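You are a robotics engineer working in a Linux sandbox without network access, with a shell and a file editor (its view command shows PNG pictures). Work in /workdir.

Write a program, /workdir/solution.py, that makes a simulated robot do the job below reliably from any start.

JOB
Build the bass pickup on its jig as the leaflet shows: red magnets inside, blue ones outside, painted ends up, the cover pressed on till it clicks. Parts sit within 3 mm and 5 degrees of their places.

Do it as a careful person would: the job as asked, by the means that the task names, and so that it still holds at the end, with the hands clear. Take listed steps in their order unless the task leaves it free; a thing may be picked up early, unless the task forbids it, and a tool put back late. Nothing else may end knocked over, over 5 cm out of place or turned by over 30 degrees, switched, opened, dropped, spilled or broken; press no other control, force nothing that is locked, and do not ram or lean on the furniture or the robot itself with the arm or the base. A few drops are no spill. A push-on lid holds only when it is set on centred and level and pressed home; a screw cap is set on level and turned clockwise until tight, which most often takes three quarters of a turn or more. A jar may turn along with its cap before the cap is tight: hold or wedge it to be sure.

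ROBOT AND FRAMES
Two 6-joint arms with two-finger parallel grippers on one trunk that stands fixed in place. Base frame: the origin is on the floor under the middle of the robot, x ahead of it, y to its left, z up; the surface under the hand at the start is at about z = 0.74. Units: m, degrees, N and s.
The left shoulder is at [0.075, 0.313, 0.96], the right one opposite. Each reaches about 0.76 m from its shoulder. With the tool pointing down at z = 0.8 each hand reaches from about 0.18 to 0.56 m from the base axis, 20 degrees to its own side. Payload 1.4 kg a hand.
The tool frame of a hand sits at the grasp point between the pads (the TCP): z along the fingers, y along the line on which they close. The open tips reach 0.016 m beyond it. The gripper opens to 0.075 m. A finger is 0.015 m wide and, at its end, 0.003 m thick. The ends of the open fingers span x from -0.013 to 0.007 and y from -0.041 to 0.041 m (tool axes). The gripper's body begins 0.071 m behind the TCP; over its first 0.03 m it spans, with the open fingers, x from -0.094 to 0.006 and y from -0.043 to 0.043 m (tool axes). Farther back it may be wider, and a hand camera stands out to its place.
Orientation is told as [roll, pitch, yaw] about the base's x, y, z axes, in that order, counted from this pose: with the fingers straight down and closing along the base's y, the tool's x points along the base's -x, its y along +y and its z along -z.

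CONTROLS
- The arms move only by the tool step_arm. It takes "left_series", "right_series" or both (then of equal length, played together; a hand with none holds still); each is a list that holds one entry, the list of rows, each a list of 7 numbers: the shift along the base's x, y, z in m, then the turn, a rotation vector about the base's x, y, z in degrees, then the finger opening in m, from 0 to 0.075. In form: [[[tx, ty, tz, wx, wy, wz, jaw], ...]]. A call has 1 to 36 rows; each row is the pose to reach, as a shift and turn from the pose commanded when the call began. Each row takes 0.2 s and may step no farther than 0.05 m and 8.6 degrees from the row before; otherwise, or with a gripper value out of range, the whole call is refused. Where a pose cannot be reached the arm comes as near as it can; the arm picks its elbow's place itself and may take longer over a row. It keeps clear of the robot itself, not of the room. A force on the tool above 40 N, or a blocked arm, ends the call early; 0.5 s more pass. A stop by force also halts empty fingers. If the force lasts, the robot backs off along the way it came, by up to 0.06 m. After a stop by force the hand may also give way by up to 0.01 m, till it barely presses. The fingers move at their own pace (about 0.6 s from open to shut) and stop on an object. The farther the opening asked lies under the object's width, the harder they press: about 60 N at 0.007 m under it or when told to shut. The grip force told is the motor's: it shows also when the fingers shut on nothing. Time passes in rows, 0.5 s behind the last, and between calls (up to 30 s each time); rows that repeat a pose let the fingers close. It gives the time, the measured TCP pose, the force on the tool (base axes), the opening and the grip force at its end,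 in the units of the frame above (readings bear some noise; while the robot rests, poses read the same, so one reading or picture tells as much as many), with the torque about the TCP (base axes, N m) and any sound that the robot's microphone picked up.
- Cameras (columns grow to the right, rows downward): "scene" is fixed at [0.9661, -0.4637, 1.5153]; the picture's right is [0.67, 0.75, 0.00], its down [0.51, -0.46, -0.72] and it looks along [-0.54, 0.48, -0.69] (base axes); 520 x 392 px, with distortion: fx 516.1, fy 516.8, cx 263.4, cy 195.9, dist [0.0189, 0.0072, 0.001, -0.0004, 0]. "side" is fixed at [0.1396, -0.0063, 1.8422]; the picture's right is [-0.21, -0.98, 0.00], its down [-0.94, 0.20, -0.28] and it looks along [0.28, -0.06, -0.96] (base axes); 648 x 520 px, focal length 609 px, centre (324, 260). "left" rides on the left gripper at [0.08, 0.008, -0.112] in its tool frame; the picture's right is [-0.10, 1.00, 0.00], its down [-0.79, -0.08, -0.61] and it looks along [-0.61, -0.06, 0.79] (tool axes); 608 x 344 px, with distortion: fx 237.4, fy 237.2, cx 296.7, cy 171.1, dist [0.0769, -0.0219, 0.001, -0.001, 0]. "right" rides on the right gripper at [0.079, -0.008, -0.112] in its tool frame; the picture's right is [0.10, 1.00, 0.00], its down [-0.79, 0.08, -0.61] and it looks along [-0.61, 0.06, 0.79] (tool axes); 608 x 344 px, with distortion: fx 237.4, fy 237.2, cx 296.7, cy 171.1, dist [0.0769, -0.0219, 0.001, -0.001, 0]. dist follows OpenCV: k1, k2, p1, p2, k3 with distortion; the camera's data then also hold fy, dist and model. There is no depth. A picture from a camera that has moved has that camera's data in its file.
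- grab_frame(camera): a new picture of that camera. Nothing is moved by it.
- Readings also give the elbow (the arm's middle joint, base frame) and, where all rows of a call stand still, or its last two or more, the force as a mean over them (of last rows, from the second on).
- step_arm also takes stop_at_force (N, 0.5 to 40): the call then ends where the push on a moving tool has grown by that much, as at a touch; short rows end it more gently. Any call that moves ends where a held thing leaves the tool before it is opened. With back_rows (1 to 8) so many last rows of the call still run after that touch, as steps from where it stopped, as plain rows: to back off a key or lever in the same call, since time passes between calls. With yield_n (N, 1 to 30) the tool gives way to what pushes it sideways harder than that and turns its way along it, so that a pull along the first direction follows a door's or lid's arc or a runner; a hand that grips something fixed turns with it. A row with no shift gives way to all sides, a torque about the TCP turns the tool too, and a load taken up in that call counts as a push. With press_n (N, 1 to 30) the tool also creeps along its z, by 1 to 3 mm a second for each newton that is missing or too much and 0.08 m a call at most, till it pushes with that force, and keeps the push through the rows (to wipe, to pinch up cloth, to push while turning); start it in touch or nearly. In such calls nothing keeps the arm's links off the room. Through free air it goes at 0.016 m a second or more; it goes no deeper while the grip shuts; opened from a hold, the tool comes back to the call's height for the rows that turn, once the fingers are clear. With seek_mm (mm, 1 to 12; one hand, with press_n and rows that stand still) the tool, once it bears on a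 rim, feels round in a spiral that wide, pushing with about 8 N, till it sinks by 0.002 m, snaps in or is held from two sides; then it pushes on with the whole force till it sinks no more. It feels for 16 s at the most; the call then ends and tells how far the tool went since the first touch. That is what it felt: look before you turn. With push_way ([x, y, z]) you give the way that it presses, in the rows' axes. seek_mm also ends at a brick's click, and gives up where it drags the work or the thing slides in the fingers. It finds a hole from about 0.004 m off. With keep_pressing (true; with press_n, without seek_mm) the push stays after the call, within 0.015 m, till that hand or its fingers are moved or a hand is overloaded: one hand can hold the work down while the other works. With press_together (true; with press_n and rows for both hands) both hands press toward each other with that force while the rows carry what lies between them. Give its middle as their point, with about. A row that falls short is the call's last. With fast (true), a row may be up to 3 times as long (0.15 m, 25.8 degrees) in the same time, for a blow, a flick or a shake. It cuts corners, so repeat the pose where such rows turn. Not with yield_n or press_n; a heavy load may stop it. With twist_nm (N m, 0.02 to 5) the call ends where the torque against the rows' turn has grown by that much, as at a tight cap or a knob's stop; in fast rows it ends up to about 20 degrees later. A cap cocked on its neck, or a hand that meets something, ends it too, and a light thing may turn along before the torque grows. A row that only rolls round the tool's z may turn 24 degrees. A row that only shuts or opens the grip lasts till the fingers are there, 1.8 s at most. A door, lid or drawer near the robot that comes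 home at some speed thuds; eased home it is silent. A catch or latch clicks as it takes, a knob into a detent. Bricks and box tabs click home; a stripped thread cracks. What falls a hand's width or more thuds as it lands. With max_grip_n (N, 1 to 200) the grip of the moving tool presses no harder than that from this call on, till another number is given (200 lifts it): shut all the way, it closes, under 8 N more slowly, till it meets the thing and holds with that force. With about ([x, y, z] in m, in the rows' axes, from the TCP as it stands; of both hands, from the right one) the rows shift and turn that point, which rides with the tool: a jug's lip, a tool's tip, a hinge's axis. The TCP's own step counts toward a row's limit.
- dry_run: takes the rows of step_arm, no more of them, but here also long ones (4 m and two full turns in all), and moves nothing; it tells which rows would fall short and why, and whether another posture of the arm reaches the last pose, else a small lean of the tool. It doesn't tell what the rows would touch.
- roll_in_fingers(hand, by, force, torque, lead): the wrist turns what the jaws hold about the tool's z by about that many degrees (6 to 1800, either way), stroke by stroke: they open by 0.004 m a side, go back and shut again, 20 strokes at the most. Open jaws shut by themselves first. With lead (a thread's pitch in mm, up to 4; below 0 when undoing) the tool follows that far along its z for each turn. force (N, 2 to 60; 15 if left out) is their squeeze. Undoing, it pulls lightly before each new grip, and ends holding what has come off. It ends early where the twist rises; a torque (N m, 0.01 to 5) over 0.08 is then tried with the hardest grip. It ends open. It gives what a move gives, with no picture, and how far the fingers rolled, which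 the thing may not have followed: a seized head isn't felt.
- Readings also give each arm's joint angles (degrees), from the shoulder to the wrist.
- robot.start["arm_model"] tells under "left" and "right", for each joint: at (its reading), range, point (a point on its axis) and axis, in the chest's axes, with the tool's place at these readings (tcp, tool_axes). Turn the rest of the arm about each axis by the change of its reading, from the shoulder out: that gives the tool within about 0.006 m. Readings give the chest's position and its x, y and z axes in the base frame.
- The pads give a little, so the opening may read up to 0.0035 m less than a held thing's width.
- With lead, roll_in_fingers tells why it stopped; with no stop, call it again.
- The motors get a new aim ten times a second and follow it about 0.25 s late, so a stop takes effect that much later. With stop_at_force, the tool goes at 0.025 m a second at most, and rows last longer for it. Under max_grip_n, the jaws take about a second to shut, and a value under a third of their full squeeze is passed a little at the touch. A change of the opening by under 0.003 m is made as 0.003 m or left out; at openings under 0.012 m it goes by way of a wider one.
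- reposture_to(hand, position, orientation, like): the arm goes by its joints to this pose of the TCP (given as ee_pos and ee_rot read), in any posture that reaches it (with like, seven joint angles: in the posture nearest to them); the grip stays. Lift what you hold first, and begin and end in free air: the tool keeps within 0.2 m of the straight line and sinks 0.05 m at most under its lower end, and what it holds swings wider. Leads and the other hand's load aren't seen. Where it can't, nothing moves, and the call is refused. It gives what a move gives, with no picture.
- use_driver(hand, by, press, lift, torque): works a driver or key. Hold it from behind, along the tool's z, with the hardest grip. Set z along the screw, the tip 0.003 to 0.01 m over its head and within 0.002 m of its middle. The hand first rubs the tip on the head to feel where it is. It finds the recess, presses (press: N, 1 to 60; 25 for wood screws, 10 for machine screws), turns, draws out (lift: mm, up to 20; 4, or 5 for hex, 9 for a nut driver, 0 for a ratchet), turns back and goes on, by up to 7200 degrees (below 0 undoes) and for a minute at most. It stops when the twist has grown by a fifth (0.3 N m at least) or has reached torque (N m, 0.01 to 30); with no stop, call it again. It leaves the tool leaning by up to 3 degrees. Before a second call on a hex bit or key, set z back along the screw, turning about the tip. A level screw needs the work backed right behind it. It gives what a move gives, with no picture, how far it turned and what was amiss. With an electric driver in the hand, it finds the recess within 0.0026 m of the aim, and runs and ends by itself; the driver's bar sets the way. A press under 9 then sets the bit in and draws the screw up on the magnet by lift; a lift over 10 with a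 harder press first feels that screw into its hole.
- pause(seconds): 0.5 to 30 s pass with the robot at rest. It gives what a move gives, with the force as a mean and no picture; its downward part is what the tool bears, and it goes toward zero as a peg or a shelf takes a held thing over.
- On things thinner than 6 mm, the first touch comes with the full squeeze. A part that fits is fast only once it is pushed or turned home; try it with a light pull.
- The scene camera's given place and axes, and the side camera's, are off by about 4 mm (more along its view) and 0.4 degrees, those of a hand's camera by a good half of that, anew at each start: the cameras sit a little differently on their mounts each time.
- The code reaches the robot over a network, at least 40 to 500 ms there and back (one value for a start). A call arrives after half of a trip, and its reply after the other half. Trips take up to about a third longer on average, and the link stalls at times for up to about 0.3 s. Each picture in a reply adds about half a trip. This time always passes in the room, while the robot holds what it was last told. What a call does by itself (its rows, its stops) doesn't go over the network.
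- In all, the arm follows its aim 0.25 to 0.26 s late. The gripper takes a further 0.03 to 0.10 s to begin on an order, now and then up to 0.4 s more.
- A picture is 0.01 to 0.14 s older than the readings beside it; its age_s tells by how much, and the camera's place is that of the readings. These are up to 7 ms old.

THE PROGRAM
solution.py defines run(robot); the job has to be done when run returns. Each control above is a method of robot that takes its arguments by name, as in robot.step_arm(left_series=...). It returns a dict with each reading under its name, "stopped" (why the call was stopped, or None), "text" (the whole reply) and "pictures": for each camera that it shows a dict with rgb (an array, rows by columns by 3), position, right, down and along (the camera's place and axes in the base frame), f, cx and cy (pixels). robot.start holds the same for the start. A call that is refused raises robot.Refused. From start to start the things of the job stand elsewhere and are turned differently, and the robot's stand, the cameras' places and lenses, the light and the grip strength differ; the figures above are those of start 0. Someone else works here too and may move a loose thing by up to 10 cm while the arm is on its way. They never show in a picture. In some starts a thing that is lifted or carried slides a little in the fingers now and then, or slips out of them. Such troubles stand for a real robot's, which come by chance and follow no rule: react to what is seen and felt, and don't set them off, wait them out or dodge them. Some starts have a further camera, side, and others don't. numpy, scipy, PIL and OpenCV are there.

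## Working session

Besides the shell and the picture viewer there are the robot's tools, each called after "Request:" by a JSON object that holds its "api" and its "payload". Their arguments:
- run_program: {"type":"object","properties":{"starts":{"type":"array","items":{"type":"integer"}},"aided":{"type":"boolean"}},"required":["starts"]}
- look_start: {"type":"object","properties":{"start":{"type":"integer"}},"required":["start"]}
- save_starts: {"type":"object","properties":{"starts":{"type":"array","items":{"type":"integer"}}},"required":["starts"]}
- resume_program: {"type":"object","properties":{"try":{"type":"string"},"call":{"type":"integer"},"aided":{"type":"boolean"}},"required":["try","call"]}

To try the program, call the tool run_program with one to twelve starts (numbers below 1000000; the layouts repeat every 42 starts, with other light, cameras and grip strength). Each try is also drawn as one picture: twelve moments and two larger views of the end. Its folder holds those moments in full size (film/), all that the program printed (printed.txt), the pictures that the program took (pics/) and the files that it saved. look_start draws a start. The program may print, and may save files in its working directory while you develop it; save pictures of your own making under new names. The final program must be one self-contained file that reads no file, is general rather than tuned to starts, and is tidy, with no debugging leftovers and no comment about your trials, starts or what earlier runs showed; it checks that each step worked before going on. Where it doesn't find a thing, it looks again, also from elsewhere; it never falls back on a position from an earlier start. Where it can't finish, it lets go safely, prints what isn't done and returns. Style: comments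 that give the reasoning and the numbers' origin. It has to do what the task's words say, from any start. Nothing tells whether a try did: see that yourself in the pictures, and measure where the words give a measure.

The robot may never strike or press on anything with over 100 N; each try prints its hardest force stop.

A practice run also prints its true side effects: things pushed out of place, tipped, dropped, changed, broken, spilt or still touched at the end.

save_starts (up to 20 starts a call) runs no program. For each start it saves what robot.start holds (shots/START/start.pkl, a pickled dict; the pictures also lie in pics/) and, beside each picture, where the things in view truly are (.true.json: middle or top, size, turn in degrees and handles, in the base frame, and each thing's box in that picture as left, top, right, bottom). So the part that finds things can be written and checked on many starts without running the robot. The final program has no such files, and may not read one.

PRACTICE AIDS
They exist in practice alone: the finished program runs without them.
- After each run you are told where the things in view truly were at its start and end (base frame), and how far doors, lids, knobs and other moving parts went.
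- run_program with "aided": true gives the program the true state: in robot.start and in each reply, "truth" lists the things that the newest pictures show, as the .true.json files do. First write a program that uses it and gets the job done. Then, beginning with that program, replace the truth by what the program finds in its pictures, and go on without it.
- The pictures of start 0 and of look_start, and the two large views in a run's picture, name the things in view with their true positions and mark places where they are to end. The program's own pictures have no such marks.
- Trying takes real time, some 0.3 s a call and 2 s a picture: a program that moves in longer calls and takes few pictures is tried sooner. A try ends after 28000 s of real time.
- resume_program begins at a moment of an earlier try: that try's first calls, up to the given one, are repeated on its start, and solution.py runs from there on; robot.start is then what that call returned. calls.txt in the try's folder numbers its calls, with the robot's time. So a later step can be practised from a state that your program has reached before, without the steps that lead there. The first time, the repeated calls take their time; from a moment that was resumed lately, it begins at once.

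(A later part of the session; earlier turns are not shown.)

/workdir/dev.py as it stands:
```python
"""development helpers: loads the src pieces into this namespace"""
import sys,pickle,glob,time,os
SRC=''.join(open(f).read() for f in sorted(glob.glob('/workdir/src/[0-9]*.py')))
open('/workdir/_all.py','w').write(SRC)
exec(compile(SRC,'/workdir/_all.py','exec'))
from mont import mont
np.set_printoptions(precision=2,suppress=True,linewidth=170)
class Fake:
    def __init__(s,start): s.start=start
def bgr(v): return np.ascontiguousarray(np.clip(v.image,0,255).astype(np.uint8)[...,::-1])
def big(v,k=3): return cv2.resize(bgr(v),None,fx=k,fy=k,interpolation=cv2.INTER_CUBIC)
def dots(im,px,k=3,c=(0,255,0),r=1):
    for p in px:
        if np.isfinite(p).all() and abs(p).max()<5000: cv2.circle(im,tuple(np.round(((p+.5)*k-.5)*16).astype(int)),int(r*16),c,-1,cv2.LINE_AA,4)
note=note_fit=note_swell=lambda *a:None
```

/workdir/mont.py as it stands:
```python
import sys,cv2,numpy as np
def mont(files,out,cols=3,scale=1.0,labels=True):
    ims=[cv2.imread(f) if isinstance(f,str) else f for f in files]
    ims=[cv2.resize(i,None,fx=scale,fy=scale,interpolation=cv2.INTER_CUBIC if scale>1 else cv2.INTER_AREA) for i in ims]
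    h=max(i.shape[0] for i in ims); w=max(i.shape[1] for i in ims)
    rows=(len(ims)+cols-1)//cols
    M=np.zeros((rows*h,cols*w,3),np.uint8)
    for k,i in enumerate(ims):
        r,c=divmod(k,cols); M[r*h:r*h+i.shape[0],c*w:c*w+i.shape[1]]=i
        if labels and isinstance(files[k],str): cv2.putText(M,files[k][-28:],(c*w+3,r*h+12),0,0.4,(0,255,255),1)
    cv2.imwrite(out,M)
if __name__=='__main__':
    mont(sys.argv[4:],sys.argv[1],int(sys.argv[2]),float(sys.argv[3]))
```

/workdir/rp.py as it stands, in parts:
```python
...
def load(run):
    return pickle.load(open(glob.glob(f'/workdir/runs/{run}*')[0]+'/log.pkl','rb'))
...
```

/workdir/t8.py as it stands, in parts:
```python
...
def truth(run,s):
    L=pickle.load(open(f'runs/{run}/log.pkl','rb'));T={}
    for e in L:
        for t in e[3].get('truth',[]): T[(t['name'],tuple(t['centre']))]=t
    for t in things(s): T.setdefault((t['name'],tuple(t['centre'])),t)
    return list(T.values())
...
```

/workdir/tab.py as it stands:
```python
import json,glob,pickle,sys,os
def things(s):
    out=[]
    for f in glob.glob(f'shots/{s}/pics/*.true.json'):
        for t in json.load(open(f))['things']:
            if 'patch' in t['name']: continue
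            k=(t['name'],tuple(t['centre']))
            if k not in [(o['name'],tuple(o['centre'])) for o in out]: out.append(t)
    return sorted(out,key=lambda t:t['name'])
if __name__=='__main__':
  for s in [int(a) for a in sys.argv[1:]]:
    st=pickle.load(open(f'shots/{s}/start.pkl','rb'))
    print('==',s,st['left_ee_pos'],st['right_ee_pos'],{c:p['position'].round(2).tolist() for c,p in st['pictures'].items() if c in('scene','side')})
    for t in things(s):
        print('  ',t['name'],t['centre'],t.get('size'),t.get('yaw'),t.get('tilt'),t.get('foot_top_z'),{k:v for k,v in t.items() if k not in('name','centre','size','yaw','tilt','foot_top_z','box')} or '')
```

Request:
{"api": "run_program", "payload": {"starts": [2,3,4,5,9,11,14,20,22,29,36,38]}}

```text
start 2: the program ran to its end; ended at 42 s after 22 calls; force stops 4, the hardest at 40 N; side effects: none; picture: runs/026_start2/film.png
truly, at the start (base frame, m): brass baseplate middle [0.482, 0.254, 0.756], turned -171.0 degrees; copper coil middle [0.632, -0.342, 0.759], turned 119.0 degrees; short magnet middle [0.479, -0.353, 0.752], turned -163.0 degrees; tall magnet middle [0.478, -0.298, 0.753], turned 131.0 degrees; tall magnet middle [0.487, -0.234, 0.753], turned 35.0 degrees; short magnet middle [0.54, -0.331, 0.756], turned -90.0 degrees; top plate middle [0.569, 0.154, 0.759], turned -3.0 degrees; pickup cover middle [0.565, 0.084, 0.76], turned -3.0 degrees; red patch plug middle [0.56, 0.335, 0.747], turned -178.0 degrees; red patch lead middle [0.581, 0.459, 0.743]; yellow patch plug middle [0.56, -0.436, 0.747], turned 2.0 degrees; red patch plug middle [0.6, 0.335, 0.747], turned -178.0 degrees; yellow patch lead middle [0.58, -0.559, 0.743]; yellow patch plug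 middle [0.6, -0.436, 0.747], turned 2.0 degrees; green patch plug middle [0.64, 0.335, 0.747], turned -178.0 degrees; green patch lead middle [0.66, 0.459, 0.743]
truly, at the end (base frame, m): brass baseplate middle [0.482, 0.254, 0.756], turned -171.0 degrees; copper coil middle [0.632, -0.342, 0.759], turned 119.0 degrees; short magnet middle [0.479, -0.353, 0.752], turned -163.0 degrees; tall magnet middle [0.478, -0.298, 0.753], turned 131.0 degrees; tall magnet middle [0.487, -0.234, 0.753], turned 35.0 degrees; short magnet middle [0.54, -0.331, 0.756], turned -90.0 degrees; top plate middle [0.571, 0.154, 0.759], turned -2.0 degrees; pickup cover middle [0.568, 0.085, 0.76], turned -2.0 degrees; red patch plug middle [0.56, 0.335, 0.747], turned -178.0 degrees; yellow patch plug middle [0.56, -0.436, 0.747], turned 2.0 degrees; red patch lead middle [0.581, 0.459, 0.743]; red patch plug middle [0.6, 0.335, 0.747], turned -178.0 degrees; yellow patch lead middle [0.58, -0.559, 0.743]; yellow patch plug middle [0.6, -0.436, 0.747], turned 2.0 degrees; plate board middle [0.565, 0.158, 0.748], turned -92.0 degrees; green patch plug middle [0.64, 0.335, 0.747], turned -178.0 degrees
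Setback: the left arm stopped short: stopped in row 5 (left hand): the force on the tool passed its limit at 40 N (the readings are from after the stop); the commanded pose is now the measured one
Setback: the left arm stopped short: stopped in row 6 (left hand): the force on the tool passed its limit at 40 N (the readings are from after the stop); the commanded pose is now the measured one
Setback: the left arm stopped short: stopped in row 5 (left hand): the arm was blocked (hand on something outside); the commanded pose is now the measured one
Setback: the left arm stopped short: stopped in row 4 (left hand): the force on the tool passed its limit at 40 N (the readings are from after the stop); the commanded pose is now the measured one
Setback: the left arm stopped short: stopped in row 4 (left hand): the force on the tool passed its limit at 40 N (the readings are from after the stop); the commanded pose is now the measured one
Not done: baseplate, coil, magnets, top plate, cover
cpu 4 s, calls 22, t 41.8

start 3: the program ran to its end; ended at 690 s after 340 calls; force stops 0; side effects: bp magnet0 is still touched; picture: runs/026_start3/film.png
truly, at the start (base frame, m): brass baseplate middle [0.573, 0.288, 0.764], turned 25.0 degrees; copper coil middle [0.547, -0.307, 0.757], turned -23.0 degrees; short magnet middle [0.54, -0.193, 0.756], turned -90.0 degrees; tall magnet middle [0.476, -0.125, 0.753], turned 99.0 degrees; tall magnet middle [0.515, -0.122, 0.753], turned 28.0 degrees; short magnet middle [0.475, -0.22, 0.752], turned -173.0 degrees; top plate middle [0.566, 0.198, 0.759], turned 3.0 degrees; pickup cover middle [0.521, 0.141, 0.76], turned -4.0 degrees; yellow patch plug middle [0.56, -0.386, 0.747], turned 2.0 degrees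; red patch plug middle [0.56, 0.385, 0.747], turned -178.0 degrees; yellow patch lead middle [0.58, -0.509, 0.743]; red patch lead middle [0.581, 0.509, 0.743]; yellow patch plug middle [0.6, -0.386, 0.747], turned 2.0 degrees; red patch plug middle [0.6, 0.385, 0.747], turned -178.0 degrees
truly, at the end (base frame, m): brass baseplate middle [0.57, 0.0, 0.763], turned -90.0 degrees; copper coil middle [0.569, 0.0, 0.768], turned 90.0 degrees; short magnet middle [0.279, 0.397, 0.924], turned -48.0 degrees; tall magnet middle [0.476, -0.125, 0.753], turned 99.0 degrees; tall magnet middle [0.515, -0.122, 0.753], turned 28.0 degrees; short magnet middle [0.475, -0.22, 0.752], turned -173.0 degrees; top plate middle [0.566, 0.198, 0.759], turned 3.0 degrees; pickup cover middle [0.521, 0.141, 0.76], turned -4.0 degrees; red patch plug middle [0.56, 0.385, 0.747], turned -178.0 degrees; yellow patch plug middle [0.56, -0.386, 0.747], turned 0.0 degrees; red patch plug middle [0.6, 0.385, 0.747], turned -178.0 degrees; red patch lead middle [0.581, 0.509, 0.743]; yellow patch lead middle [0.58, -0.509, 0.743]; yellow patch plug middle [0.599, -0.385, 0.747], turned 0.0 degrees; plate board middle [0.56, 0.201, 0.748], turned -87.0 degrees; green patch plug middle [0.64, 0.385, 0.747], turned -178.0 degrees
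truly, parts that move: middle fret slides from 0 (shut) to 2 (open) mm: 0 at the start, 0 to 0 on the way, 0 at the end
Setback: the baseplate slipped out of the fingers
Setback: the coil is not where it was
Setback: the fingers do not get down to the blue magnet
Setback: the right arm stopped short: out of reach
Setback: the blue magnet lies so in the hand that it can't be put down
Setback: the blue magnet lies so in the hand that it can't be put down
Setback: the blue magnet lies so in the hand that it can't be put down
While clearing away: the blue magnet lies so in the hand that it can't be put down
While clearing away: the blue magnet lies so in the hand that it can't be put down
While clearing away: the blue magnet lies so in the hand that it can't be put down
Not done: magnets, top plate, cover
cpu 101 s, calls 340, t 690.1

start 4: the program ran to its end; ended at 709 s after 468 calls; force stops 0; side effects: none; picture: runs/026_start4/film.png
truly, at the start (base frame, m): brass baseplate middle [0.376, 0.12, 0.753], turned 91.0 degrees; copper coil middle [0.489, -0.367, 0.759], turned 98.0 degrees; short magnet middle [0.535, -0.408, 0.752], turned 94.0 degrees; tall magnet middle [0.376, -0.219, 0.753], turned -152.0 degrees; tall magnet middle [0.517, -0.214, 0.753], turned 84.0 degrees; short magnet middle [0.391, -0.389, 0.752], turned -81.0 degrees; top plate middle [0.477, 0.112, 0.759], turned 0.0 degrees; pickup cover middle [0.477, 0.042, 0.76], turned 0.0 degrees; magnet board middle [0.47, -0.315, 0.746], turned -90.0 degrees; pickup jig middle [0.47, -0.1, 0.753], turned -90.0 degrees; plate board middle [0.47, 0.115, 0.748], turned -90.0 degrees; pickup leaflet middle [0.634, -0.1, 0.883], turned -90.0 degrees; yellow patch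 plug middle [0.46, -0.485, 0.747], turned 2.0 degrees; yellow patch plug middle [0.5, -0.485, 0.747], turned 2.0 degrees; red patch plug middle [0.46, 0.285, 0.747], turned -178.0 degrees; blue patch plug middle [0.54, -0.485, 0.747], turned 2.0 degrees
truly, at the end (base frame, m): brass baseplate middle [0.47, -0.101, 0.763], turned 90.0 degrees; copper coil middle [0.469, -0.1, 0.768], turned -90.0 degrees; short magnet middle [0.335, -0.043, 0.752], turned 44.0 degrees; tall magnet middle [0.376, -0.219, 0.753], turned -152.0 degrees; tall magnet middle [0.517, -0.214, 0.753], turned 84.0 degrees; short magnet middle [0.391, -0.389, 0.752], turned -81.0 degrees; top plate middle [0.476, 0.112, 0.759], turned 0.0 degrees; pickup cover middle [0.476, 0.042, 0.76], turned 0.0 degrees; red patch lead middle [0.48, 0.409, 0.743]; red patch plug middle [0.46, 0.285, 0.747], turned -178.0 degrees; yellow patch plug middle [0.46, -0.485, 0.747], turned 2.0 degrees; magnet board middle [0.47, -0.315, 0.746], turned -90.0 degrees; red patch plug middle [0.5, 0.285, 0.747], turned -178.0 degrees; yellow patch plug middle [0.5, -0.485, 0.747], turned 2.0 degrees; green patch plug middle [0.54, 0.285, 0.747], turned -178.0 degrees; green patch lead middle [0.56, 0.409, 0.743]
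truly, parts that move: middle fret slides from 0 (shut) to 2 (open) mm: 0 at the start, 0 to 0 on the way, 0 at the end
Setback: the baseplate slipped out of the fingers
Setback: the baseplate is not where it was
Setback: the blue magnet lies so in the hand that it can't be put down
Setback: the blue magnet does not go down
Setback: the blue magnet does not go down
Setback: the blue magnet does not go down
Setback: the blue magnet does not go down
While clearing away: the blue magnet does not go down
Not done: magnets, top plate, cover
cpu 75 s, calls 468, t 708.5

start 5: the program ran to its end; ended at 538 s after 290 calls; force stops 5, the hardest at 44 N; side effects: none; picture: runs/026_start5/film.png
truly, at the start (base frame, m): brass baseplate middle [0.521, 0.178, 0.761], turned 167.0 degrees; copper coil middle [0.379, -0.273, 0.755], turned 38.0 degrees; short magnet middle [0.379, -0.36, 0.746], turned 85.0 degrees; tall magnet middle [0.377, -0.395, 0.753], turned 52.0 degrees; tall magnet middle [0.523, -0.216, 0.753], turned -125.0 degrees; short magnet middle [0.476, -0.41, 0.752], turned 149.0 degrees; top plate middle [0.466, 0.096, 0.759], turned -3.0 degrees; pickup cover middle [0.462, 0.026, 0.76], turned -3.0 degrees; red patch lead middle [0.481, 0.409, 0.743]; pickup jig middle [0.47, -0.1, 0.753], turned -90.0 degrees; red patch plug middle [0.46, 0.285, 0.747], turned -178.0 degrees; magnet board middle [0.47, -0.315, 0.746], turned -90.0 degrees; red patch plug middle [0.5, 0.285, 0.747], turned -178.0 degrees; green patch lead middle [0.56, 0.409, 0.743]; green patch plug middle [0.54, 0.285, 0.747], turned -178.0 degrees; pickup leaflet middle [0.634, -0.1, 0.883], turned -90.0 degrees
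truly, at the end (base frame, m): brass baseplate middle [0.469, -0.1, 0.763], turned 90.0 degrees; copper coil middle [0.469, -0.1, 0.768], turned 90.0 degrees; short magnet middle [0.379, -0.36, 0.746], turned 85.0 degrees; tall magnet middle [0.469, -0.09, 0.774], turned 141.0 degrees; tall magnet middle [0.468, -0.11, 0.774], turned -107.0 degrees; short magnet middle [0.469, -0.129, 0.773], turned -121.0 degrees; top plate middle [0.466, 0.096, 0.759], turned -3.0 degrees; pickup cover middle [0.462, 0.026, 0.76], turned -3.0 degrees; red patch lead middle [0.481, 0.409, 0.743]; red patch plug middle [0.46, 0.285, 0.747], turned -178.0 degrees; yellow patch plug middle [0.46, -0.486, 0.747], turned 2.0 degrees; magnet board middle [0.47, -0.315, 0.746], turned -90.0 degrees; red patch plug middle [0.5, 0.285, 0.747], turned -178.0 degrees; yellow patch plug middle [0.5, -0.486, 0.747], turned 2.0 degrees; green patch plug middle [0.54, 0.285, 0.747], turned -178.0 degrees; green patch lead middle [0.56, 0.409, 0.743]
truly, parts that move: middle fret slides from 0 (shut) to 2 (open) mm: 0 at the start, 0 to 0 on the way, 0 at the end
Setback: the right arm stopped short: stopped in row 7 (right hand): the force on the tool passed its limit at 43 N (the readings are from after the stop); the commanded pose is now the measured one
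Setback: the right arm stopped short: stopped in row 5 (right hand): the force on the tool passed its limit at 40 N (the readings are from after the stop); the commanded pose is now the measured one
Setback: the right arm stopped short: stopped in row 5 (right hand): the force on the tool passed its limit at 40 N (the readings are from after the stop); the commanded pose is now the measured one
Setback: the right arm stopped short: stopped in row 7 (right hand): the force on the tool passed its limit at 44 N (the readings are from after the stop); the commanded pose is now the measured one
Setback: the right arm stopped short: stopped in row 7 (right hand): the force on the tool passed its limit at 41 N (the readings are from after the stop); the commanded pose is now the measured one
Not done: magnets, top plate, cover
cpu 105 s, calls 290, t 538.1

start 9: the program ran to its end; ended at 610 s after 305 calls; force stops 0; side effects: none; picture: runs/026_start9/film.png
truly, at the start (base frame, m): brass baseplate middle [0.483, 0.24, 0.763], turned -180.0 degrees; copper coil middle [0.56, -0.351, 0.759], turned -92.0 degrees; short magnet middle [0.511, -0.166, 0.752], turned 36.0 degrees; tall magnet middle [0.447, -0.195, 0.753], turned 107.0 degrees; tall magnet middle [0.431, -0.249, 0.753], turned 107.0 degrees; short magnet middle [0.583, -0.162, 0.752], turned 81.0 degrees; top plate middle [0.527, 0.162, 0.759], turned 0.0 degrees; pickup cover middle [0.432, 0.095, 0.756], turned -89.0 degrees; plate board middle [0.52, 0.165, 0.748], turned -90.0 degrees; yellow patch plug middle [0.51, -0.436, 0.747], turned 2.0 degrees; pickup jig middle [0.52, -0.05, 0.753], turned -90.0 degrees; red patch plug middle [0.51, 0.335, 0.747], turned -178.0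 degrees; yellow patch lead middle [0.53, -0.559, 0.743]; yellow patch plug middle [0.55, -0.436, 0.747], turned 2.0 degrees; red patch plug middle [0.55, 0.335, 0.747], turned -178.0 degrees; magnet board middle [0.52, -0.265, 0.746], turned -102.0 degrees
truly, at the end (base frame, m): brass baseplate middle [0.52, -0.05, 0.763], turned 90.0 degrees; copper coil middle [0.52, -0.05, 0.768], turned 90.0 degrees; short magnet middle [0.519, -0.079, 0.773], turned 166.0 degrees; tall magnet middle [0.52, -0.06, 0.774], turned 37.0 degrees; tall magnet middle [0.52, -0.041, 0.774], turned 35.0 degrees; short magnet middle [0.519, -0.02, 0.773], turned 136.0 degrees; top plate middle [0.519, -0.05, 0.777], turned -90.0 degrees; pickup cover middle [0.52, -0.05, 0.771], turned -90.0 degrees; yellow patch plug middle [0.51, -0.436, 0.747], turned 2.0 degrees; red patch plug middle [0.51, 0.335, 0.747], turned -178.0 degrees; magnet board middle [0.52, -0.265, 0.746], turned -102.0 degrees; yellow patch plug middle [0.55, -0.436, 0.747], turned 2.0 degrees; red patch lead middle [0.531, 0.459, 0.743]; red patch plug middle [0.55, 0.335, 0.747], turned -178.0 degrees; yellow patch lead middle [0.53, -0.559, 0.743]; blue patch plug middle [0.59, -0.436, 0.747], turned 2.0 degrees
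truly, parts that move: middle fret slides from 0 (shut) to 2 (open) mm: 0 at the start, 0 to 0 on the way, 0 at the end
The pickup is built and its cover has clicked.
cpu 64 s, calls 305, t 610.0

start 11: the program ran to its end; ended at 711 s after 345 calls; force stops 0; side effects: none; picture: runs/026_start11/film.png
truly, at the start (base frame, m): brass baseplate middle [0.584, 0.295, 0.762], turned 106.0 degrees; copper coil middle [0.608, -0.249, 0.759], turned 15.0 degrees; short magnet middle [0.496, -0.261, 0.752], turned -21.0 degrees; tall magnet middle [0.541, -0.115, 0.753], turned -28.0 degrees; tall magnet middle [0.491, -0.18, 0.753], turned -118.0 degrees; short magnet middle [0.514, -0.107, 0.746], turned 155.0 degrees; top plate middle [0.577, 0.211, 0.759], turned 0.0 degrees; pickup cover middle [0.461, 0.25, 0.75], turned -95.0 degrees; yellow patch plug middle [0.56, -0.386, 0.747], turned 2.0 degrees; yellow patch lead middle [0.58, -0.509, 0.743]; yellow patch plug middle [0.6, -0.386, 0.747], turned 2.0 degrees; red patch plug middle [0.56, 0.385, 0.747], turned -178.0 degrees; red patch lead middle [0.581, 0.509, 0.743]; red patch plug middle [0.6, 0.385, 0.747], turned -178.0 degrees; blue patch plug middle [0.64, -0.386, 0.747], turned 2.0 degrees; magnet board middle [0.57, -0.215, 0.746], turned -90.0 degrees
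truly, at the end (base frame, m): brass baseplate middle [0.569, 0.0, 0.763], turned 90.0 degrees; copper coil middle [0.569, -0.001, 0.768], turned 90.0 degrees; short magnet middle [0.569, -0.03, 0.773], turned 12.0 degrees; tall magnet middle [0.569, -0.011, 0.774], turned 33.0 degrees; tall magnet middle [0.569, 0.009, 0.774], turned -87.0 degrees; short magnet middle [0.514, -0.107, 0.746], turned 155.0 degrees; top plate middle [0.577, 0.211, 0.759], turned 0.0 degrees; pickup cover middle [0.461, 0.25, 0.75], turned -95.0 degrees; yellow patch plug middle [0.56, -0.386, 0.747], turned 2.0 degrees; red patch plug middle [0.56, 0.385, 0.747], turned -180.0 degrees; yellow patch plug middle [0.6, -0.386, 0.747], turned 2.0 degrees; yellow patch lead middle [0.58, -0.509, 0.743]; red patch plug middle [0.6, 0.385, 0.747], turned -178.0 degrees; red patch lead middle [0.581, 0.509, 0.743]; magnet board middle [0.57, -0.215, 0.746], turned -90.0 degrees; plate board middle [0.57, 0.215, 0.748], turned -90.0 degrees
Setback: the baseplate lies so in the hand that it can't be put down
Setback: the baseplate lies so in the hand that it can't be put down
Setback: no hand gets at the blue magnet
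Setback: no hand gets at the blue magnet
Setback: no hand gets at the blue magnet
Setback: no hand gets at the blue magnet
Setback: no hand gets at the blue magnet
Not done: magnets, top plate, cover
cpu 161 s, calls 345, t 710.8

start 14: the program ran to its end; ended at 547 s after 318 calls; force stops 0; side effects: none; picture: runs/026_start14/film.png
truly, at the start (base frame, m): brass baseplate middle [0.422, 0.027, 0.752], turned -84.0 degrees; copper coil middle [0.518, -0.268, 0.759], turned -81.0 degrees; short magnet middle [0.431, -0.248, 0.752], turned 158.0 degrees; tall magnet middle [0.43, -0.395, 0.753], turned -83.0 degrees; tall magnet middle [0.433, -0.33, 0.753], turned 149.0 degrees; short magnet middle [0.49, -0.381, 0.756], turned -90.0 degrees; top plate middle [0.527, 0.112, 0.759], turned 0.0 degrees; pickup cover middle [0.527, 0.042, 0.76], turned 0.0 degrees; magnet board middle [0.52, -0.315, 0.746], turned -90.0 degrees; red patch lead middle [0.531, 0.409, 0.743]; red patch plug middle [0.51, 0.285, 0.747], turned -178.0 degrees; pickup jig middle [0.52, -0.1, 0.753], turned -90.0 degrees; red patch plug middle [0.55, 0.285, 0.747], turned -178.0 degrees; yellow patch plug middle [0.51, -0.486, 0.747], turned 2.0 degrees; yellow patch plug middle [0.55, -0.486, 0.747], turned 2.0 degrees; green patch lead middle [0.61, 0.409, 0.743]
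truly, at the end (base frame, m): brass baseplate middle [0.519, -0.101, 0.763], turned -90.0 degrees; copper coil middle [0.519, -0.101, 0.768], turned 90.0 degrees; short magnet middle [0.519, -0.131, 0.773], turned -105.0 degrees; tall magnet middle [0.519, -0.092, 0.774], turned -165.0 degrees; tall magnet middle [0.52, -0.11, 0.774], turned -105.0 degrees; short magnet middle [0.519, -0.072, 0.773], turned -165.0 degrees; top plate middle [0.519, -0.101, 0.777], turned 89.0 degrees; pickup cover middle [0.519, -0.101, 0.771], turned 89.0 degrees; yellow patch plug middle [0.51, -0.486, 0.747], turned 2.0 degrees; magnet board middle [0.52, -0.315, 0.746], turned -90.0 degrees; red patch plug middle [0.51, 0.285, 0.747], turned -178.0 degrees; red patch lead middle [0.531, 0.409, 0.743]; yellow patch plug middle [0.55, -0.486, 0.747], turned 2.0 degrees; red patch plug middle [0.55, 0.285, 0.747], turned -178.0 degrees; blue patch plug middle [0.59, -0.486, 0.747], turned 2.0 degrees; yellow patch lead middle [0.53, -0.609, 0.743]
The pickup is built and its cover has clicked.
cpu 59 s, calls 318, t 546.9

start 20: the program ran to its end; ended at 104 s after 46 calls; force stops 0; side effects: bp base is still touched; picture: runs/026_start20/film.png
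truly, at the start (base frame, m): brass baseplate middle [0.488, 0.351, 0.757], turned -163.0 degrees; copper coil middle [0.534, -0.182, 0.759], turned 174.0 degrees; short magnet middle [0.546, -0.143, 0.756], turned -90.0 degrees; tall magnet middle [0.497, -0.061, 0.753], turned -127.0 degrees; tall magnet middle [0.49, -0.127, 0.753], turned -57.0 degrees; short magnet middle [0.546, -0.231, 0.756], turned -90.0 degrees; top plate middle [0.576, 0.262, 0.759], turned 0.0 degrees; pickup cover middle [0.576, 0.192, 0.76], turned 0.0 degrees; yellow patch plug middle [0.56, -0.335, 0.747], turned 2.0 degrees; yellow patch lead middle [0.58, -0.459, 0.743]; yellow patch plug middle [0.6, -0.335, 0.747], turned 2.0 degrees; blue patch plug middle [0.64, -0.335, 0.747], turned 2.0 degrees; red patch plug middle [0.56, 0.435, 0.747], turned -178.0 degrees; blue patch lead middle [0.66, -0.459, 0.743]; red patch lead middle [0.58, 0.559, 0.743]; magnet board middle [0.576, -0.165, 0.746], turned -90.0 degrees
truly, at the end (base frame, m): brass baseplate middle [0.276, 0.405, 0.924], turned -179.0 degrees; copper coil middle [0.534, -0.182, 0.759], turned 174.0 degrees; short magnet middle [0.546, -0.143, 0.756], turned -90.0 degrees; tall magnet middle [0.497, -0.061, 0.753], turned -127.0 degrees; tall magnet middle [0.49, -0.127, 0.753], turned -57.0 degrees; short magnet middle [0.546, -0.231, 0.756], turned -90.0 degrees; top plate middle [0.577, 0.262, 0.759], turned 0.0 degrees; pickup cover middle [0.577, 0.192, 0.76], turned 0.0 degrees; yellow patch plug middle [0.56, -0.335, 0.747], turned 2.0 degrees; red patch plug middle [0.56, 0.435, 0.747], turned -178.0 degrees; yellow patch lead middle [0.58, -0.459, 0.743]; yellow patch plug middle [0.6, -0.335,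 0.747], turned 2.0 degrees; plate board middle [0.57, 0.265, 0.748], turned -90.0 degrees; red patch plug middle [0.6, 0.435, 0.747], turned -178.0 degrees; red patch lead middle [0.58, 0.559, 0.743]; blue patch plug middle [0.64, -0.335, 0.747], turned 2.0 degrees
truly, parts that move: middle fret slides from 0 (shut) to 2 (open) mm: 0 at the start, 0 to 0 on the way, 0 at the end
Setback: the baseplate lies so in the hand that it can't be put down
Setback: the baseplate lies so in the hand that it can't be put down
Setback: the baseplate lies so in the hand that it can't be put down
Setback: the baseplate lies so in the hand that it can't be put down
Setback: the baseplate lies so in the hand that it can't be put down
While clearing away: the baseplate lies so in the hand that it can't be put down
While clearing away: the baseplate lies so in the hand that it can't be put down
While clearing away: the baseplate lies so in the hand that it can't be put down
Not done: baseplate, coil, magnets, top plate, cover
cpu 17 s, calls 46, t 103.7

start 22: the program ran to its end; ended at 1437 s after 763 calls; force stops 0; side effects: none; picture: runs/026_start22/film.png
truly, at the start (base frame, m): brass baseplate middle [0.525, 0.367, 0.762], turned 174.0 degrees; copper coil middle [0.594, -0.205, 0.758], turned -153.0 degrees; short magnet middle [0.603, -0.013, 0.752], turned 16.0 degrees; tall magnet middle [0.492, -0.208, 0.753], turned 51.0 degrees; tall magnet middle [0.48, -0.112, 0.753], turned -151.0 degrees; short magnet middle [0.478, -0.17, 0.752], turned -54.0 degrees; top plate middle [0.568, 0.313, 0.759], turned -3.0 degrees; pickup cover middle [0.508, 0.22, 0.758], turned 177.0 degrees; yellow patch lead middle [0.58, -0.409, 0.743];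 yellow patch plug middle [0.56, -0.285, 0.747], turned 2.0 degrees; yellow patch plug middle [0.6, -0.285, 0.747], turned 2.0 degrees; blue patch plug middle [0.64, -0.285, 0.747], turned 2.0 degrees; blue patch lead middle [0.66, -0.409, 0.743]; red patch plug middle [0.56, 0.485, 0.747], turned -178.0 degrees
truly, at the end (base frame, m): brass baseplate middle [0.57, 0.1, 0.763], turned -90.0 degrees; copper coil middle [0.579, 0.099, 0.768], turned 77.0 degrees; short magnet middle [0.572, 0.071, 0.773], turned 1.0 degrees; tall magnet middle [0.438, 0.066, 0.746], turned 2.0 degrees; tall magnet middle [0.577, 0.09, 0.774], turned 150.0 degrees; short magnet middle [0.332, 0.149, 0.746], turned -2.0 degrees; top plate middle [0.568, 0.313, 0.759], turned -3.0 degrees; pickup cover middle [0.508, 0.22, 0.758], turned 177.0 degrees; plate board middle [0.562, 0.316, 0.748], turned -93.0 degrees; red patch plug middle [0.56, 0.485, 0.747], turned -178.0 degrees; yellow patch plug middle [0.56, -0.285, 0.747], turned 2.0 degrees; yellow patch lead middle [0.58, -0.409, 0.743]; red patch plug middle [0.6, 0.485, 0.747], turned -178.0 degrees; yellow patch plug middle [0.6, -0.285, 0.747], turned 2.0 degrees; red patch lead middle [0.58, 0.609, 0.743]; green patch plug middle [0.64, 0.485, 0.747], turned -178.0 degrees
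truly, parts that move: middle fret slides from 0 (shut) to 2 (open) mm: 0 at the start, 0 to 0 on the way, 0 at the end
Setback: the coil slipped out of the fingers
Setback: the red magnet slipped out of the fingers
Setback: the right arm stopped short: out of reach
Setback: the blue magnet is not where it was left
Setback: the red magnet does not go down
Setback: the red magnet does not go down
Setback: no hand gets at the blue magnet
Setback: the red magnet is not where it was left
Not done: magnets, top plate, cover
cpu 202 s, calls 763, t 1437.2

start 29: the program ran to its end; ended at 733 s after 478 calls; force stops 0; side effects: bp magnet3 is still touched; picture: runs/026_start29/film.png
truly, at the start (base frame, m): brass baseplate middle [0.403, 0.32, 0.76], turned 158.0 degrees; copper coil middle [0.47, -0.209, 0.759], turned -65.0 degrees; short magnet middle [0.417, -0.056, 0.746], turned -179.0 degrees; tall magnet middle [0.462, -0.066, 0.753], turned 179.0 degrees; tall magnet middle [0.377, -0.238, 0.753], turned 139.0 degrees; short magnet middle [0.39, -0.175, 0.752], turned -172.0 degrees; top plate middle [0.47, 0.259, 0.759], turned 3.0 degrees; pickup cover middle [0.474, 0.189, 0.76], turned 3.0 degrees; yellow patch plug middle [0.46, -0.336, 0.747], turned 2.0 degrees; yellow patch lead middle [0.48, -0.459, 0.743]; pickup jig middle [0.47, 0.05, 0.753], turned -90.0 degrees; plate board middle [0.464, 0.261, 0.748], turned -87.0 degrees; yellow patch plug middle [0.5, -0.336, 0.747], turned 2.0 degrees; blue patch plug middle [0.54, -0.336, 0.747], turned 2.0 degrees; blue patch lead middle [0.56, -0.459, 0.743]; pickup leaflet middle [0.634, 0.05, 0.883], turned -90.0 degrees
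truly, at the end (base frame, m): brass baseplate middle [0.47, 0.05, 0.763], turned 90.0 degrees; copper coil middle [0.469, 0.049, 0.768], turned 90.0 degrees; short magnet middle [0.417, -0.056, 0.746], turned -179.0 degrees; tall magnet middle [0.462, -0.066, 0.753], turned 179.0 degrees; tall magnet middle [0.377, -0.238, 0.753], turned 139.0 degrees; short magnet middle [0.269, -0.4, 0.93], turned -164.0 degrees; top plate middle [0.471, 0.259, 0.759], turned 3.0 degrees; pickup cover middle [0.475, 0.189, 0.76], turned 3.0 degrees; yellow patch plug middle [0.46, -0.336, 0.747], turned 2.0 degrees; red patch plug middle [0.46, 0.435, 0.747], turned -178.0 degrees; yellow patch lead middle [0.48, -0.459, 0.743]; yellow patch plug middle [0.5, -0.336, 0.747], turned 2.0 degrees; red patch plug middle [0.5, 0.435, 0.747], turned -178.0 degrees; plate board middle [0.464, 0.261, 0.748], turned -87.0 degrees; blue patch plug middle [0.54, -0.336, 0.747], turned 2.0 degrees; red patch lead middle [0.481, 0.559, 0.743]
Setback: the blue magnet lies so in the hand that it can't be put down
Setback: the blue magnet does not go down
Setback: the blue magnet does not go down
Setback: the blue magnet does not go down
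Setback: the blue magnet does not go down
While clearing away: the blue magnet does not go down
While clearing away: the blue magnet does not go down
While clearing away: the blue magnet does not go down
Not done: magnets, top plate, cover
cpu 50 s, calls 478, t 732.6

start 36: the program ran to its end; ended at 554 s after 331 calls; force stops 0; side effects: none; picture: runs/026_start36/film.png
truly, at the start (base frame, m): brass baseplate middle [0.586, 0.291, 0.759], turned 114.0 degrees; copper coil middle [0.454, -0.309, 0.754], turned 172.0 degrees; short magnet middle [0.438, -0.16, 0.752], turned -65.0 degrees; tall magnet middle [0.445, -0.193, 0.753], turned 52.0 degrees; tall magnet middle [0.439, -0.111, 0.753], turned 162.0 degrees; short magnet middle [0.426, -0.248, 0.752], turned 31.0 degrees; top plate middle [0.527, 0.212, 0.759], turned 0.0 degrees; pickup cover middle [0.441, 0.306, 0.758], turned -81.0 degrees; plate board middle [0.52, 0.215, 0.748], turned -90.0 degrees; magnet board middle [0.52, -0.215, 0.746], turned -90.0 degrees; red patch plug middle [0.51, 0.385, 0.747], turned -178.0 degrees; pickup jig middle [0.52, 0.0, 0.753], turned -90.0 degrees; red patch plug middle [0.55, 0.385, 0.747], turned -178.0 degrees; green patch plug middle [0.59, 0.385, 0.747], turned -178.0 degrees; yellow patch plug middle [0.51, -0.386, 0.747], turned 2.0 degrees; green patch plug middle [0.63, 0.385, 0.747], turned -178.0 degrees
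truly, at the end (base frame, m): brass baseplate middle [0.52, -0.001, 0.763], turned 90.0 degrees; copper coil middle [0.52, 0.0, 0.768], turned -90.0 degrees; short magnet middle [0.52, -0.029, 0.773], turned -135.0 degrees; tall magnet middle [0.52, 0.009, 0.774], turned -160.0 degrees; tall magnet middle [0.52, -0.01, 0.774], turned 85.0 degrees; short magnet middle [0.52, 0.029, 0.773], turned 98.0 degrees; top plate middle [0.521, -0.001, 0.777], turned -90.0 degrees; pickup cover middle [0.52, -0.001, 0.771], turned -90.0 degrees; red patch plug middle [0.51, 0.385, 0.747], turned -178.0 degrees; yellow patch plug middle [0.51, -0.386, 0.747], turned 2.0 degrees; red patch plug middle [0.55, 0.385, 0.747], turned -178.0 degrees; red patch lead middle [0.531, 0.509, 0.743]; yellow patch plug middle [0.55, -0.386, 0.747], turned 2.0 degrees; yellow patch lead middle [0.53, -0.509, 0.743]; plate board middle [0.52, 0.215, 0.748], turned -90.0 degrees; green patch plug middle [0.59, 0.385, 0.747], turned -178.0 degrees
truly, parts that move: middle fret slides from 0 (shut) to 2 (open) mm: 0 at the start, 0 to 0 on the way, 0 at the end
The pickup is built and its cover has clicked.
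cpu 63 s, calls 331, t 553.5

start 38: the program ran to its end; ended at 652 s after 341 calls; force stops 0; side effects: bp magnet3 is still touched; picture: runs/026_start38/film.png
truly, at the start (base frame, m): brass baseplate middle [0.399, 0.228, 0.758], turned -142.0 degrees; copper coil middle [0.489, -0.184, 0.759], turned -154.0 degrees; short magnet middle [0.376, -0.273, 0.752], turned 161.0 degrees; tall magnet middle [0.384, -0.202, 0.753], turned -146.0 degrees; tall magnet middle [0.398, -0.355, 0.753], turned 47.0 degrees; short magnet middle [0.452, -0.37, 0.746], turned 124.0 degrees; top plate middle [0.477, 0.162, 0.759], turned 0.0 degrees; pickup cover middle [0.443, 0.056, 0.757], turned 178.0 degrees; magnet board middle [0.47, -0.265, 0.746], turned -90.0 degrees; plate board middle [0.47, 0.165, 0.748], turned -90.0 degrees; pickup jig middle [0.47, -0.05, 0.753], turned -90.0 degrees; yellow patch plug middle [0.46, -0.436, 0.747], turned 2.0 degrees; yellow patch plug middle [0.5, -0.436, 0.747], turned 2.0 degrees; pickup leaflet middle [0.634, -0.05, 0.883], turned -90.0 degrees; red patch plug middle [0.46, 0.335, 0.747], turned -178.0 degrees; blue patch plug middle [0.54, -0.436, 0.747], turned 2.0 degrees
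truly, at the end (base frame, m): brass baseplate middle [0.47, -0.05, 0.763], turned 90.0 degrees; copper coil middle [0.47, -0.049, 0.768], turned -90.0 degrees; short magnet middle [0.47, -0.079, 0.772], turned -109.0 degrees; tall magnet middle [0.47, -0.06, 0.774], turned -55.0 degrees; tall magnet middle [0.47, -0.039, 0.774], turned 150.0 degrees; short magnet middle [0.274, -0.399, 0.927], turned 125.0 degrees; top plate middle [0.477, 0.162, 0.759], turned 0.0 degrees; pickup cover middle [0.442, 0.054, 0.756], turned 175.0 degrees; yellow patch plug middle [0.46, -0.436, 0.747], turned 2.0 degrees; red patch plug middle [0.46, 0.335, 0.747], turned -178.0 degrees; red patch lead middle [0.481, 0.459, 0.743]; yellow patch plug middle [0.5, -0.436, 0.747], turned 2.0 degrees; red patch plug middle [0.5, 0.335, 0.747], turned -178.0 degrees; magnet board middle [0.471, -0.265, 0.746], turned -90.0 degrees; yellow patch lead middle [0.48, -0.559, 0.743]; blue patch plug middle [0.54, -0.436, 0.747], turned 2.0 degrees
truly, parts that move: middle fret slides from 0 (shut) to 2 (open) mm: 0 at the start, 0 to 0 on the way, 0 at the end
Setback: the coil is not where it was
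Setback: the blue magnet does not go down
Setback: the blue magnet lies so in the hand that it can't be put down
Setback: the blue magnet lies so in the hand that it can't be put down
Setback: the blue magnet lies so in the hand that it can't be put down
Setback: the blue magnet lies so in the hand that it can't be put down
While clearing away: the blue magnet lies so in the hand that it can't be put down
While clearing away: the blue magnet lies so in the hand that it can't be put down
While clearing away: the blue magnet lies so in the hand that it can't be put down
Not done: magnets, top plate, cover
cpu 78 s, calls 341, t 652.2
```

```bash
cd /workdir
cat > nt.sh <<'E'
#!/bin/bash
# nt.sh run [from to] [all]: the notes of a run, briefly
f=runs/$1/notes.txt; a=${2:-0}; b=${3:-9999}
awk -v a=$a -v b=$b '/^\[/{n=substr($1,2)+0} n>=a&&n<=b' $f | if [ -z "$4" ]; then grep -v -E "thread |descend|^  |^\[[0-9]+\] (gap|hold|deliver|down|threaded|survey)"; else cat; fi | sed -E 's/np.float64//g; s/  +/ /g' | cut -c1-150
E
chmod +x nt.sh; cat runs/026_start2/calls.txt | cut -c1-160 | head -14; python3 - <<'E'
import pickle,numpy as np
L=pickle.load(open('runs/026_start2/log.pkl','rb'))
for k,(n,kw,r) in enumerate(L[:12]):print(k,n,r['left_ee_pos'],r['left_ee_rot'],r['left_joint angles'],r['left_wrist_force'],r['right_ee_pos'], len(kw.get('left_series',[[]])[0]))
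E
```

```text
1 1.0 s reposture_to
2 6.2 s step_arm
3 6.5 s grab_frame
4 10.1 s step_arm
5 10.4 s grab_frame
6 13.1 s step_arm
7 14.0 s reposture_to
8 16.6 s step_arm
9 16.9 s grab_frame
10 19.6 s step_arm
11 20.6 s reposture_to
12 22.8 s step_arm
13 23.0 s grab_frame
14 25.7 s step_arm
0 start [0.2747, 0.4441, 0.9548] [0.0, 1.2, 0.5] [-28.9, 6.5, 0.0, 103.7, 70.8, 90.6, -28.4] [0.7, 0.3, 0.3] [0.248, -0.4807, 0.958] 0
1 reposture_to [0.2745, 0.4442, 0.9548] [0.0, 1.2, 0.5] [-28.9, 6.5, 0.0, 103.7, 70.8, 90.6, -28.4] [0.0, 0.2, -0.6] [0.2482, -0.4806, 0.958] 0
2 step_arm [0.4128, 0.0857, 0.8876] [-1.0, -0.5, -0.1] [28.1, 42.0, 0.0, 68.1, 69.0, 89.4, 28.0] [-3.0, 2.4, -0.2] [0.2482, -0.4807, 0.9581] 22Traceback (most recent call last):
  File "<stdin>", line 3, in <module>
KeyError: 'left_ee_pos'
```

View /workdir/runs/026_start2/film.png

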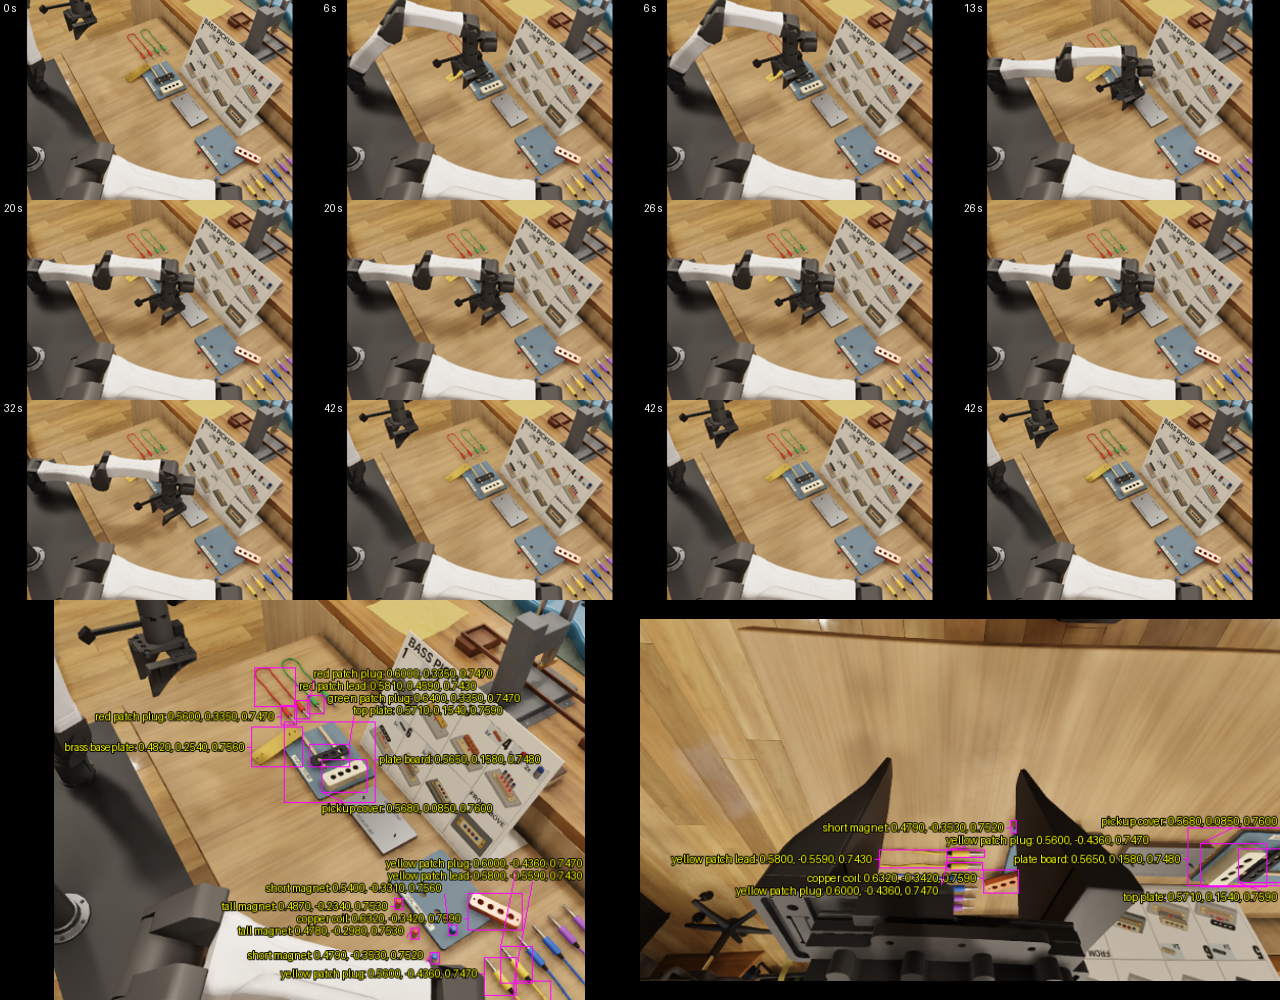

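```bash
cd /workdir && python3 - <<'E'
import pickle,numpy as np
L=pickle.load(open('runs/026_start2/log.pkl','rb'))
for k,(n,kw,r) in enumerate(L[:12]):
  if 'left_ee_pos' in r:
    print(k,n,r['left_ee_pos'],r['left_ee_rot'],r['left_joint angles'],r['left_wrist_force'], len(kw.get('left_series',[[]])[0]))
    if k in(4,6):print(np.array(kw['left_series'][0]).round(3)[:,:6][::2]); print(r['text'][-500:])
print(L[0][2]['arm_model']['left']['range'])
E
```

```text
0 start [0.2747, 0.4441, 0.9548] [0.0, 1.2, 0.5] [-28.9, 6.5, 0.0, 103.7, 70.8, 90.6, -28.4] [0.7, 0.3, 0.3] 0
1 reposture_to [0.2745, 0.4442, 0.9548] [0.0, 1.2, 0.5] [-28.9, 6.5, 0.0, 103.7, 70.8, 90.6, -28.4] [0.0, 0.2, -0.6] 0
2 step_arm [0.4128, 0.0857, 0.8876] [-1.0, -0.5, -0.1] [28.1, 42.0, 0.0, 68.1, 69.0, 89.4, 28.0] [-3.0, 2.4, -0.2] 22
4 step_arm [0.4915, -0.0125, 0.8246] [-8.5, -7.8, 1.1] [32.4, 71.6, 0.0, 27.0, 70.2, 87.1, 33.3] [-4.0, 1.8, -1.2] 10
[[ 5.000e-03 -8.000e-03 -3.000e-03 -5.840e-01  4.710e-01 -4.000e-02]
 [ 3.300e-02 -3.600e-02 -1.400e-02 -1.734e+00 -4.330e-01  1.410e-01]
 [ 5.300e-02 -6.500e-02 -3.400e-02 -3.208e+00 -1.483e+00  3.470e-01]
 [ 5.800e-02 -8.400e-02 -5.900e-02 -4.665e+00 -2.414e+00  5.230e-01]
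 [ 5.900e-02 -8.800e-02 -6.500e-02 -5.223e+00 -2.973e+00  5.470e-01]]
7.1, 33.3]
left_elbow: [0.288, 0.1551, 1.043]
right_ee_pos: [0.2482, -0.4807, 0.9581]
right_ee_rot: [0.2, 0.7, -0.5]
right_wrist_force: [-0.3, 0.3, 0.2]
right_moment: [-0.01, 0.0, -0.03]
right_finger_gap: 0.0751
right_grip_force: 0.2
right_joint angles: [-37.8, 5.7, 0.0, 103.7, 71.3, 90.3, -37.3]
right_elbow: [0.0971, -0.328, 1.2232]
left joints allow a turn about the tool's z of: [10.0, -80.0]
chest position: [0.0001, -0.0, 0.9598]
chest axes: [[1.0, 0.0, 0.0], [0.0, 1.0, 0.0], [0.0, 0.0, 1.0]]
6 step_arm [0.486, 0.0227, 0.7712] [-7.3, -0.9, 1.2] [28.7, 75.1, 0.0, 32.7, 67.9, 84.1, 30.0] [2.0, -1.8, -0.5] 8
[[ 2.400e-02  9.000e-03 -1.100e-02 -2.330e-01 -3.297e+00 -1.110e-01]
 [ 3.400e-02  4.200e-02 -6.000e-03  1.109e+00 -2.005e+00 -2.230e-01]
 [ 3.700e-02  6.800e-02 -2.000e-03  1.953e+00 -1.063e+00 -3.150e-01]
 [ 3.900e-02  7.300e-02 -6.000e-03  2.057e+00 -9.820e-01 -3.320e-01]]
0.0751
right_grip_force: 0.0
right_joint angles: [-37.8, 5.7, 0.0, 103.7, 71.3, 90.3, -37.3]
right_elbow: [0.0971, -0.328, 1.2232]
left joints allow a turn about the tool's z of: [150.0, -90.0]
chest position: [0.0001, -0.0, 0.9598]
chest axes: [[1.0, 0.0001, 0.0], [-0.0001, 1.0, 0.0], [0.0, 0.0, 1.0]]
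stops so far: 1, the hardest at 40 N
stopped in row 5 (left hand): the force on the tool passed its limit at 40 N (the readings are from after the stop); the commanded pose is now the measured one
7 reposture_to [0.4834, 0.0243, 0.7608] [-6.3, -0.1, 1.1] [28.8, 76.9, 0.0, 31.4, 68.5, 84.5, 30.1] [4.2, -2.0, -0.4] 0
8 step_arm [0.4245, -0.0549, 0.7639] [-3.3, -0.8, 0.1] [40.4, 77.3, 0.0, 29.6, 70.3, 88.0, 40.5] [-8.1, 5.7, -1.4] 9
10 step_arm [0.4382, -0.0422, 0.7688] [-8.3, 2.0, 1.0] [36.6, 76.3, 0.0, 31.4, 68.8, 82.2, 37.9] [-2.3, 1.5, 2.0] 9
11 reposture_to [0.4355, -0.0396, 0.7559] [-6.9, 2.5, 0.9] [36.8, 78.0, 0.0, 30.8, 68.9, 83.1, 38.0] [2.7, -2.6, -1.1] 0
[[-148.0, 173.0], [-88.0, 118.0], [0.0, 0.0], [2.0, 175.0], [-88.0, 88.0], [2.0, 178.0], [-118.0, 118.0]]
```

```bash
cd /workdir && cat fc.py replay.py; python3 fc.py 026_start2 2 0.6 3 5
```

```text
"""fc.py run cols zoom call:x0,y0,x1,y1 ... -> v/m.png (crops of the annotated pictures; box in raw pixels)"""
import sys,glob,cv2
from mont import mont
d=glob.glob(f'/workdir/runs/{sys.argv[1]}*')[0];ims=[];z=float(sys.argv[3]);box=None
for a in sys.argv[4:]:
    k=a.split(':')[0];box=list(map(int,a.split(':')[1].split(','))) if ':' in a else box
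    im=cv2.imread(f'{d}/fits/{int(k):03d}.jpg')
    if box:im=im[2*box[1]:2*box[3],2*box[0]:2*box[2]]
    im=cv2.resize(im,None,fx=z/2,fy=z/2,interpolation=cv2.INTER_CUBIC if z>2 else cv2.INTER_AREA);cv2.putText(im,k,(2,im.shape[0]-4),0,.45,(0,255,255),1);ims.append(im)
mont(ims,'v/m.png',int(sys.argv[2]),1)
"""replay(run): runs the run's own solution.py (or the present src) against its log, keeping all views"""
import sys,glob,pickle,os,cv2
def replay(run,current=False,upto=10**9,quiet=True,hook=None):
    d=glob.glob(f'/workdir/runs/{run}*')[0];L=pickle.load(open(d+'/log.pkl','rb'));g={'__name__':'sol'}
    src=''.join(open(f).read() for f in sorted(glob.glob('/workdir/src/[0-9]*.py'))+['/workdir/devwrap.py']) if current else open(d+'/solution.py').read()
    exec(compile(src,'sol','exec'),g);g['DRAW']=False;g['_STATE']['replay']=True
    if quiet:g['print']=lambda *a,**k:None
    def unpack(r):
        r=dict(r);r['pictures']={c:dict(p,rgb=cv2.imdecode(p['rgb'],1)) for c,p in r['pictures'].items()};return r
    class End(BaseException):pass
    class R:
        start=unpack(L[0][2]);k=0;Refused=type('Refused',(Exception,),{})
        def __getattr__(s,n):
            def call(**kw):
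                R.k+=1
                if R.k>=len(L) or R.k>upto or L[R.k][0]!=n:raise End()
                return unpack(L[R.k][2])
            return call
    V={};ol=g['Arm'].look
    def look(self):
        v=ol(self);V[R.k]=v;v.arm=self;return v
    g['Arm'].look=look
    oi=g['Builder'].__init__
    def init(self,r):g['builder']=self;oi(self,r)
    g['Builder'].__init__=init
    if hook:hook(g)
    try:g['run'](R())
    except End:pass
    g['V']=V;g['L']=L;g['k']=R.k
    return g
```

View /workdir/v/m.png

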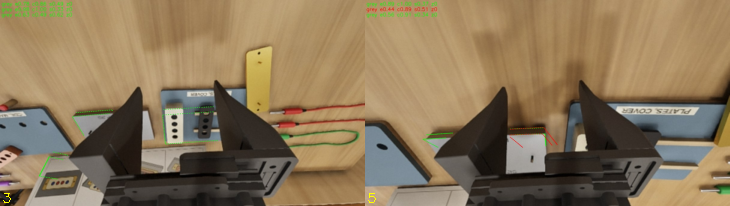

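```bash
cd /workdir && python3 fc.py 026_start2 1 2 3
```

```text
(no output)
```

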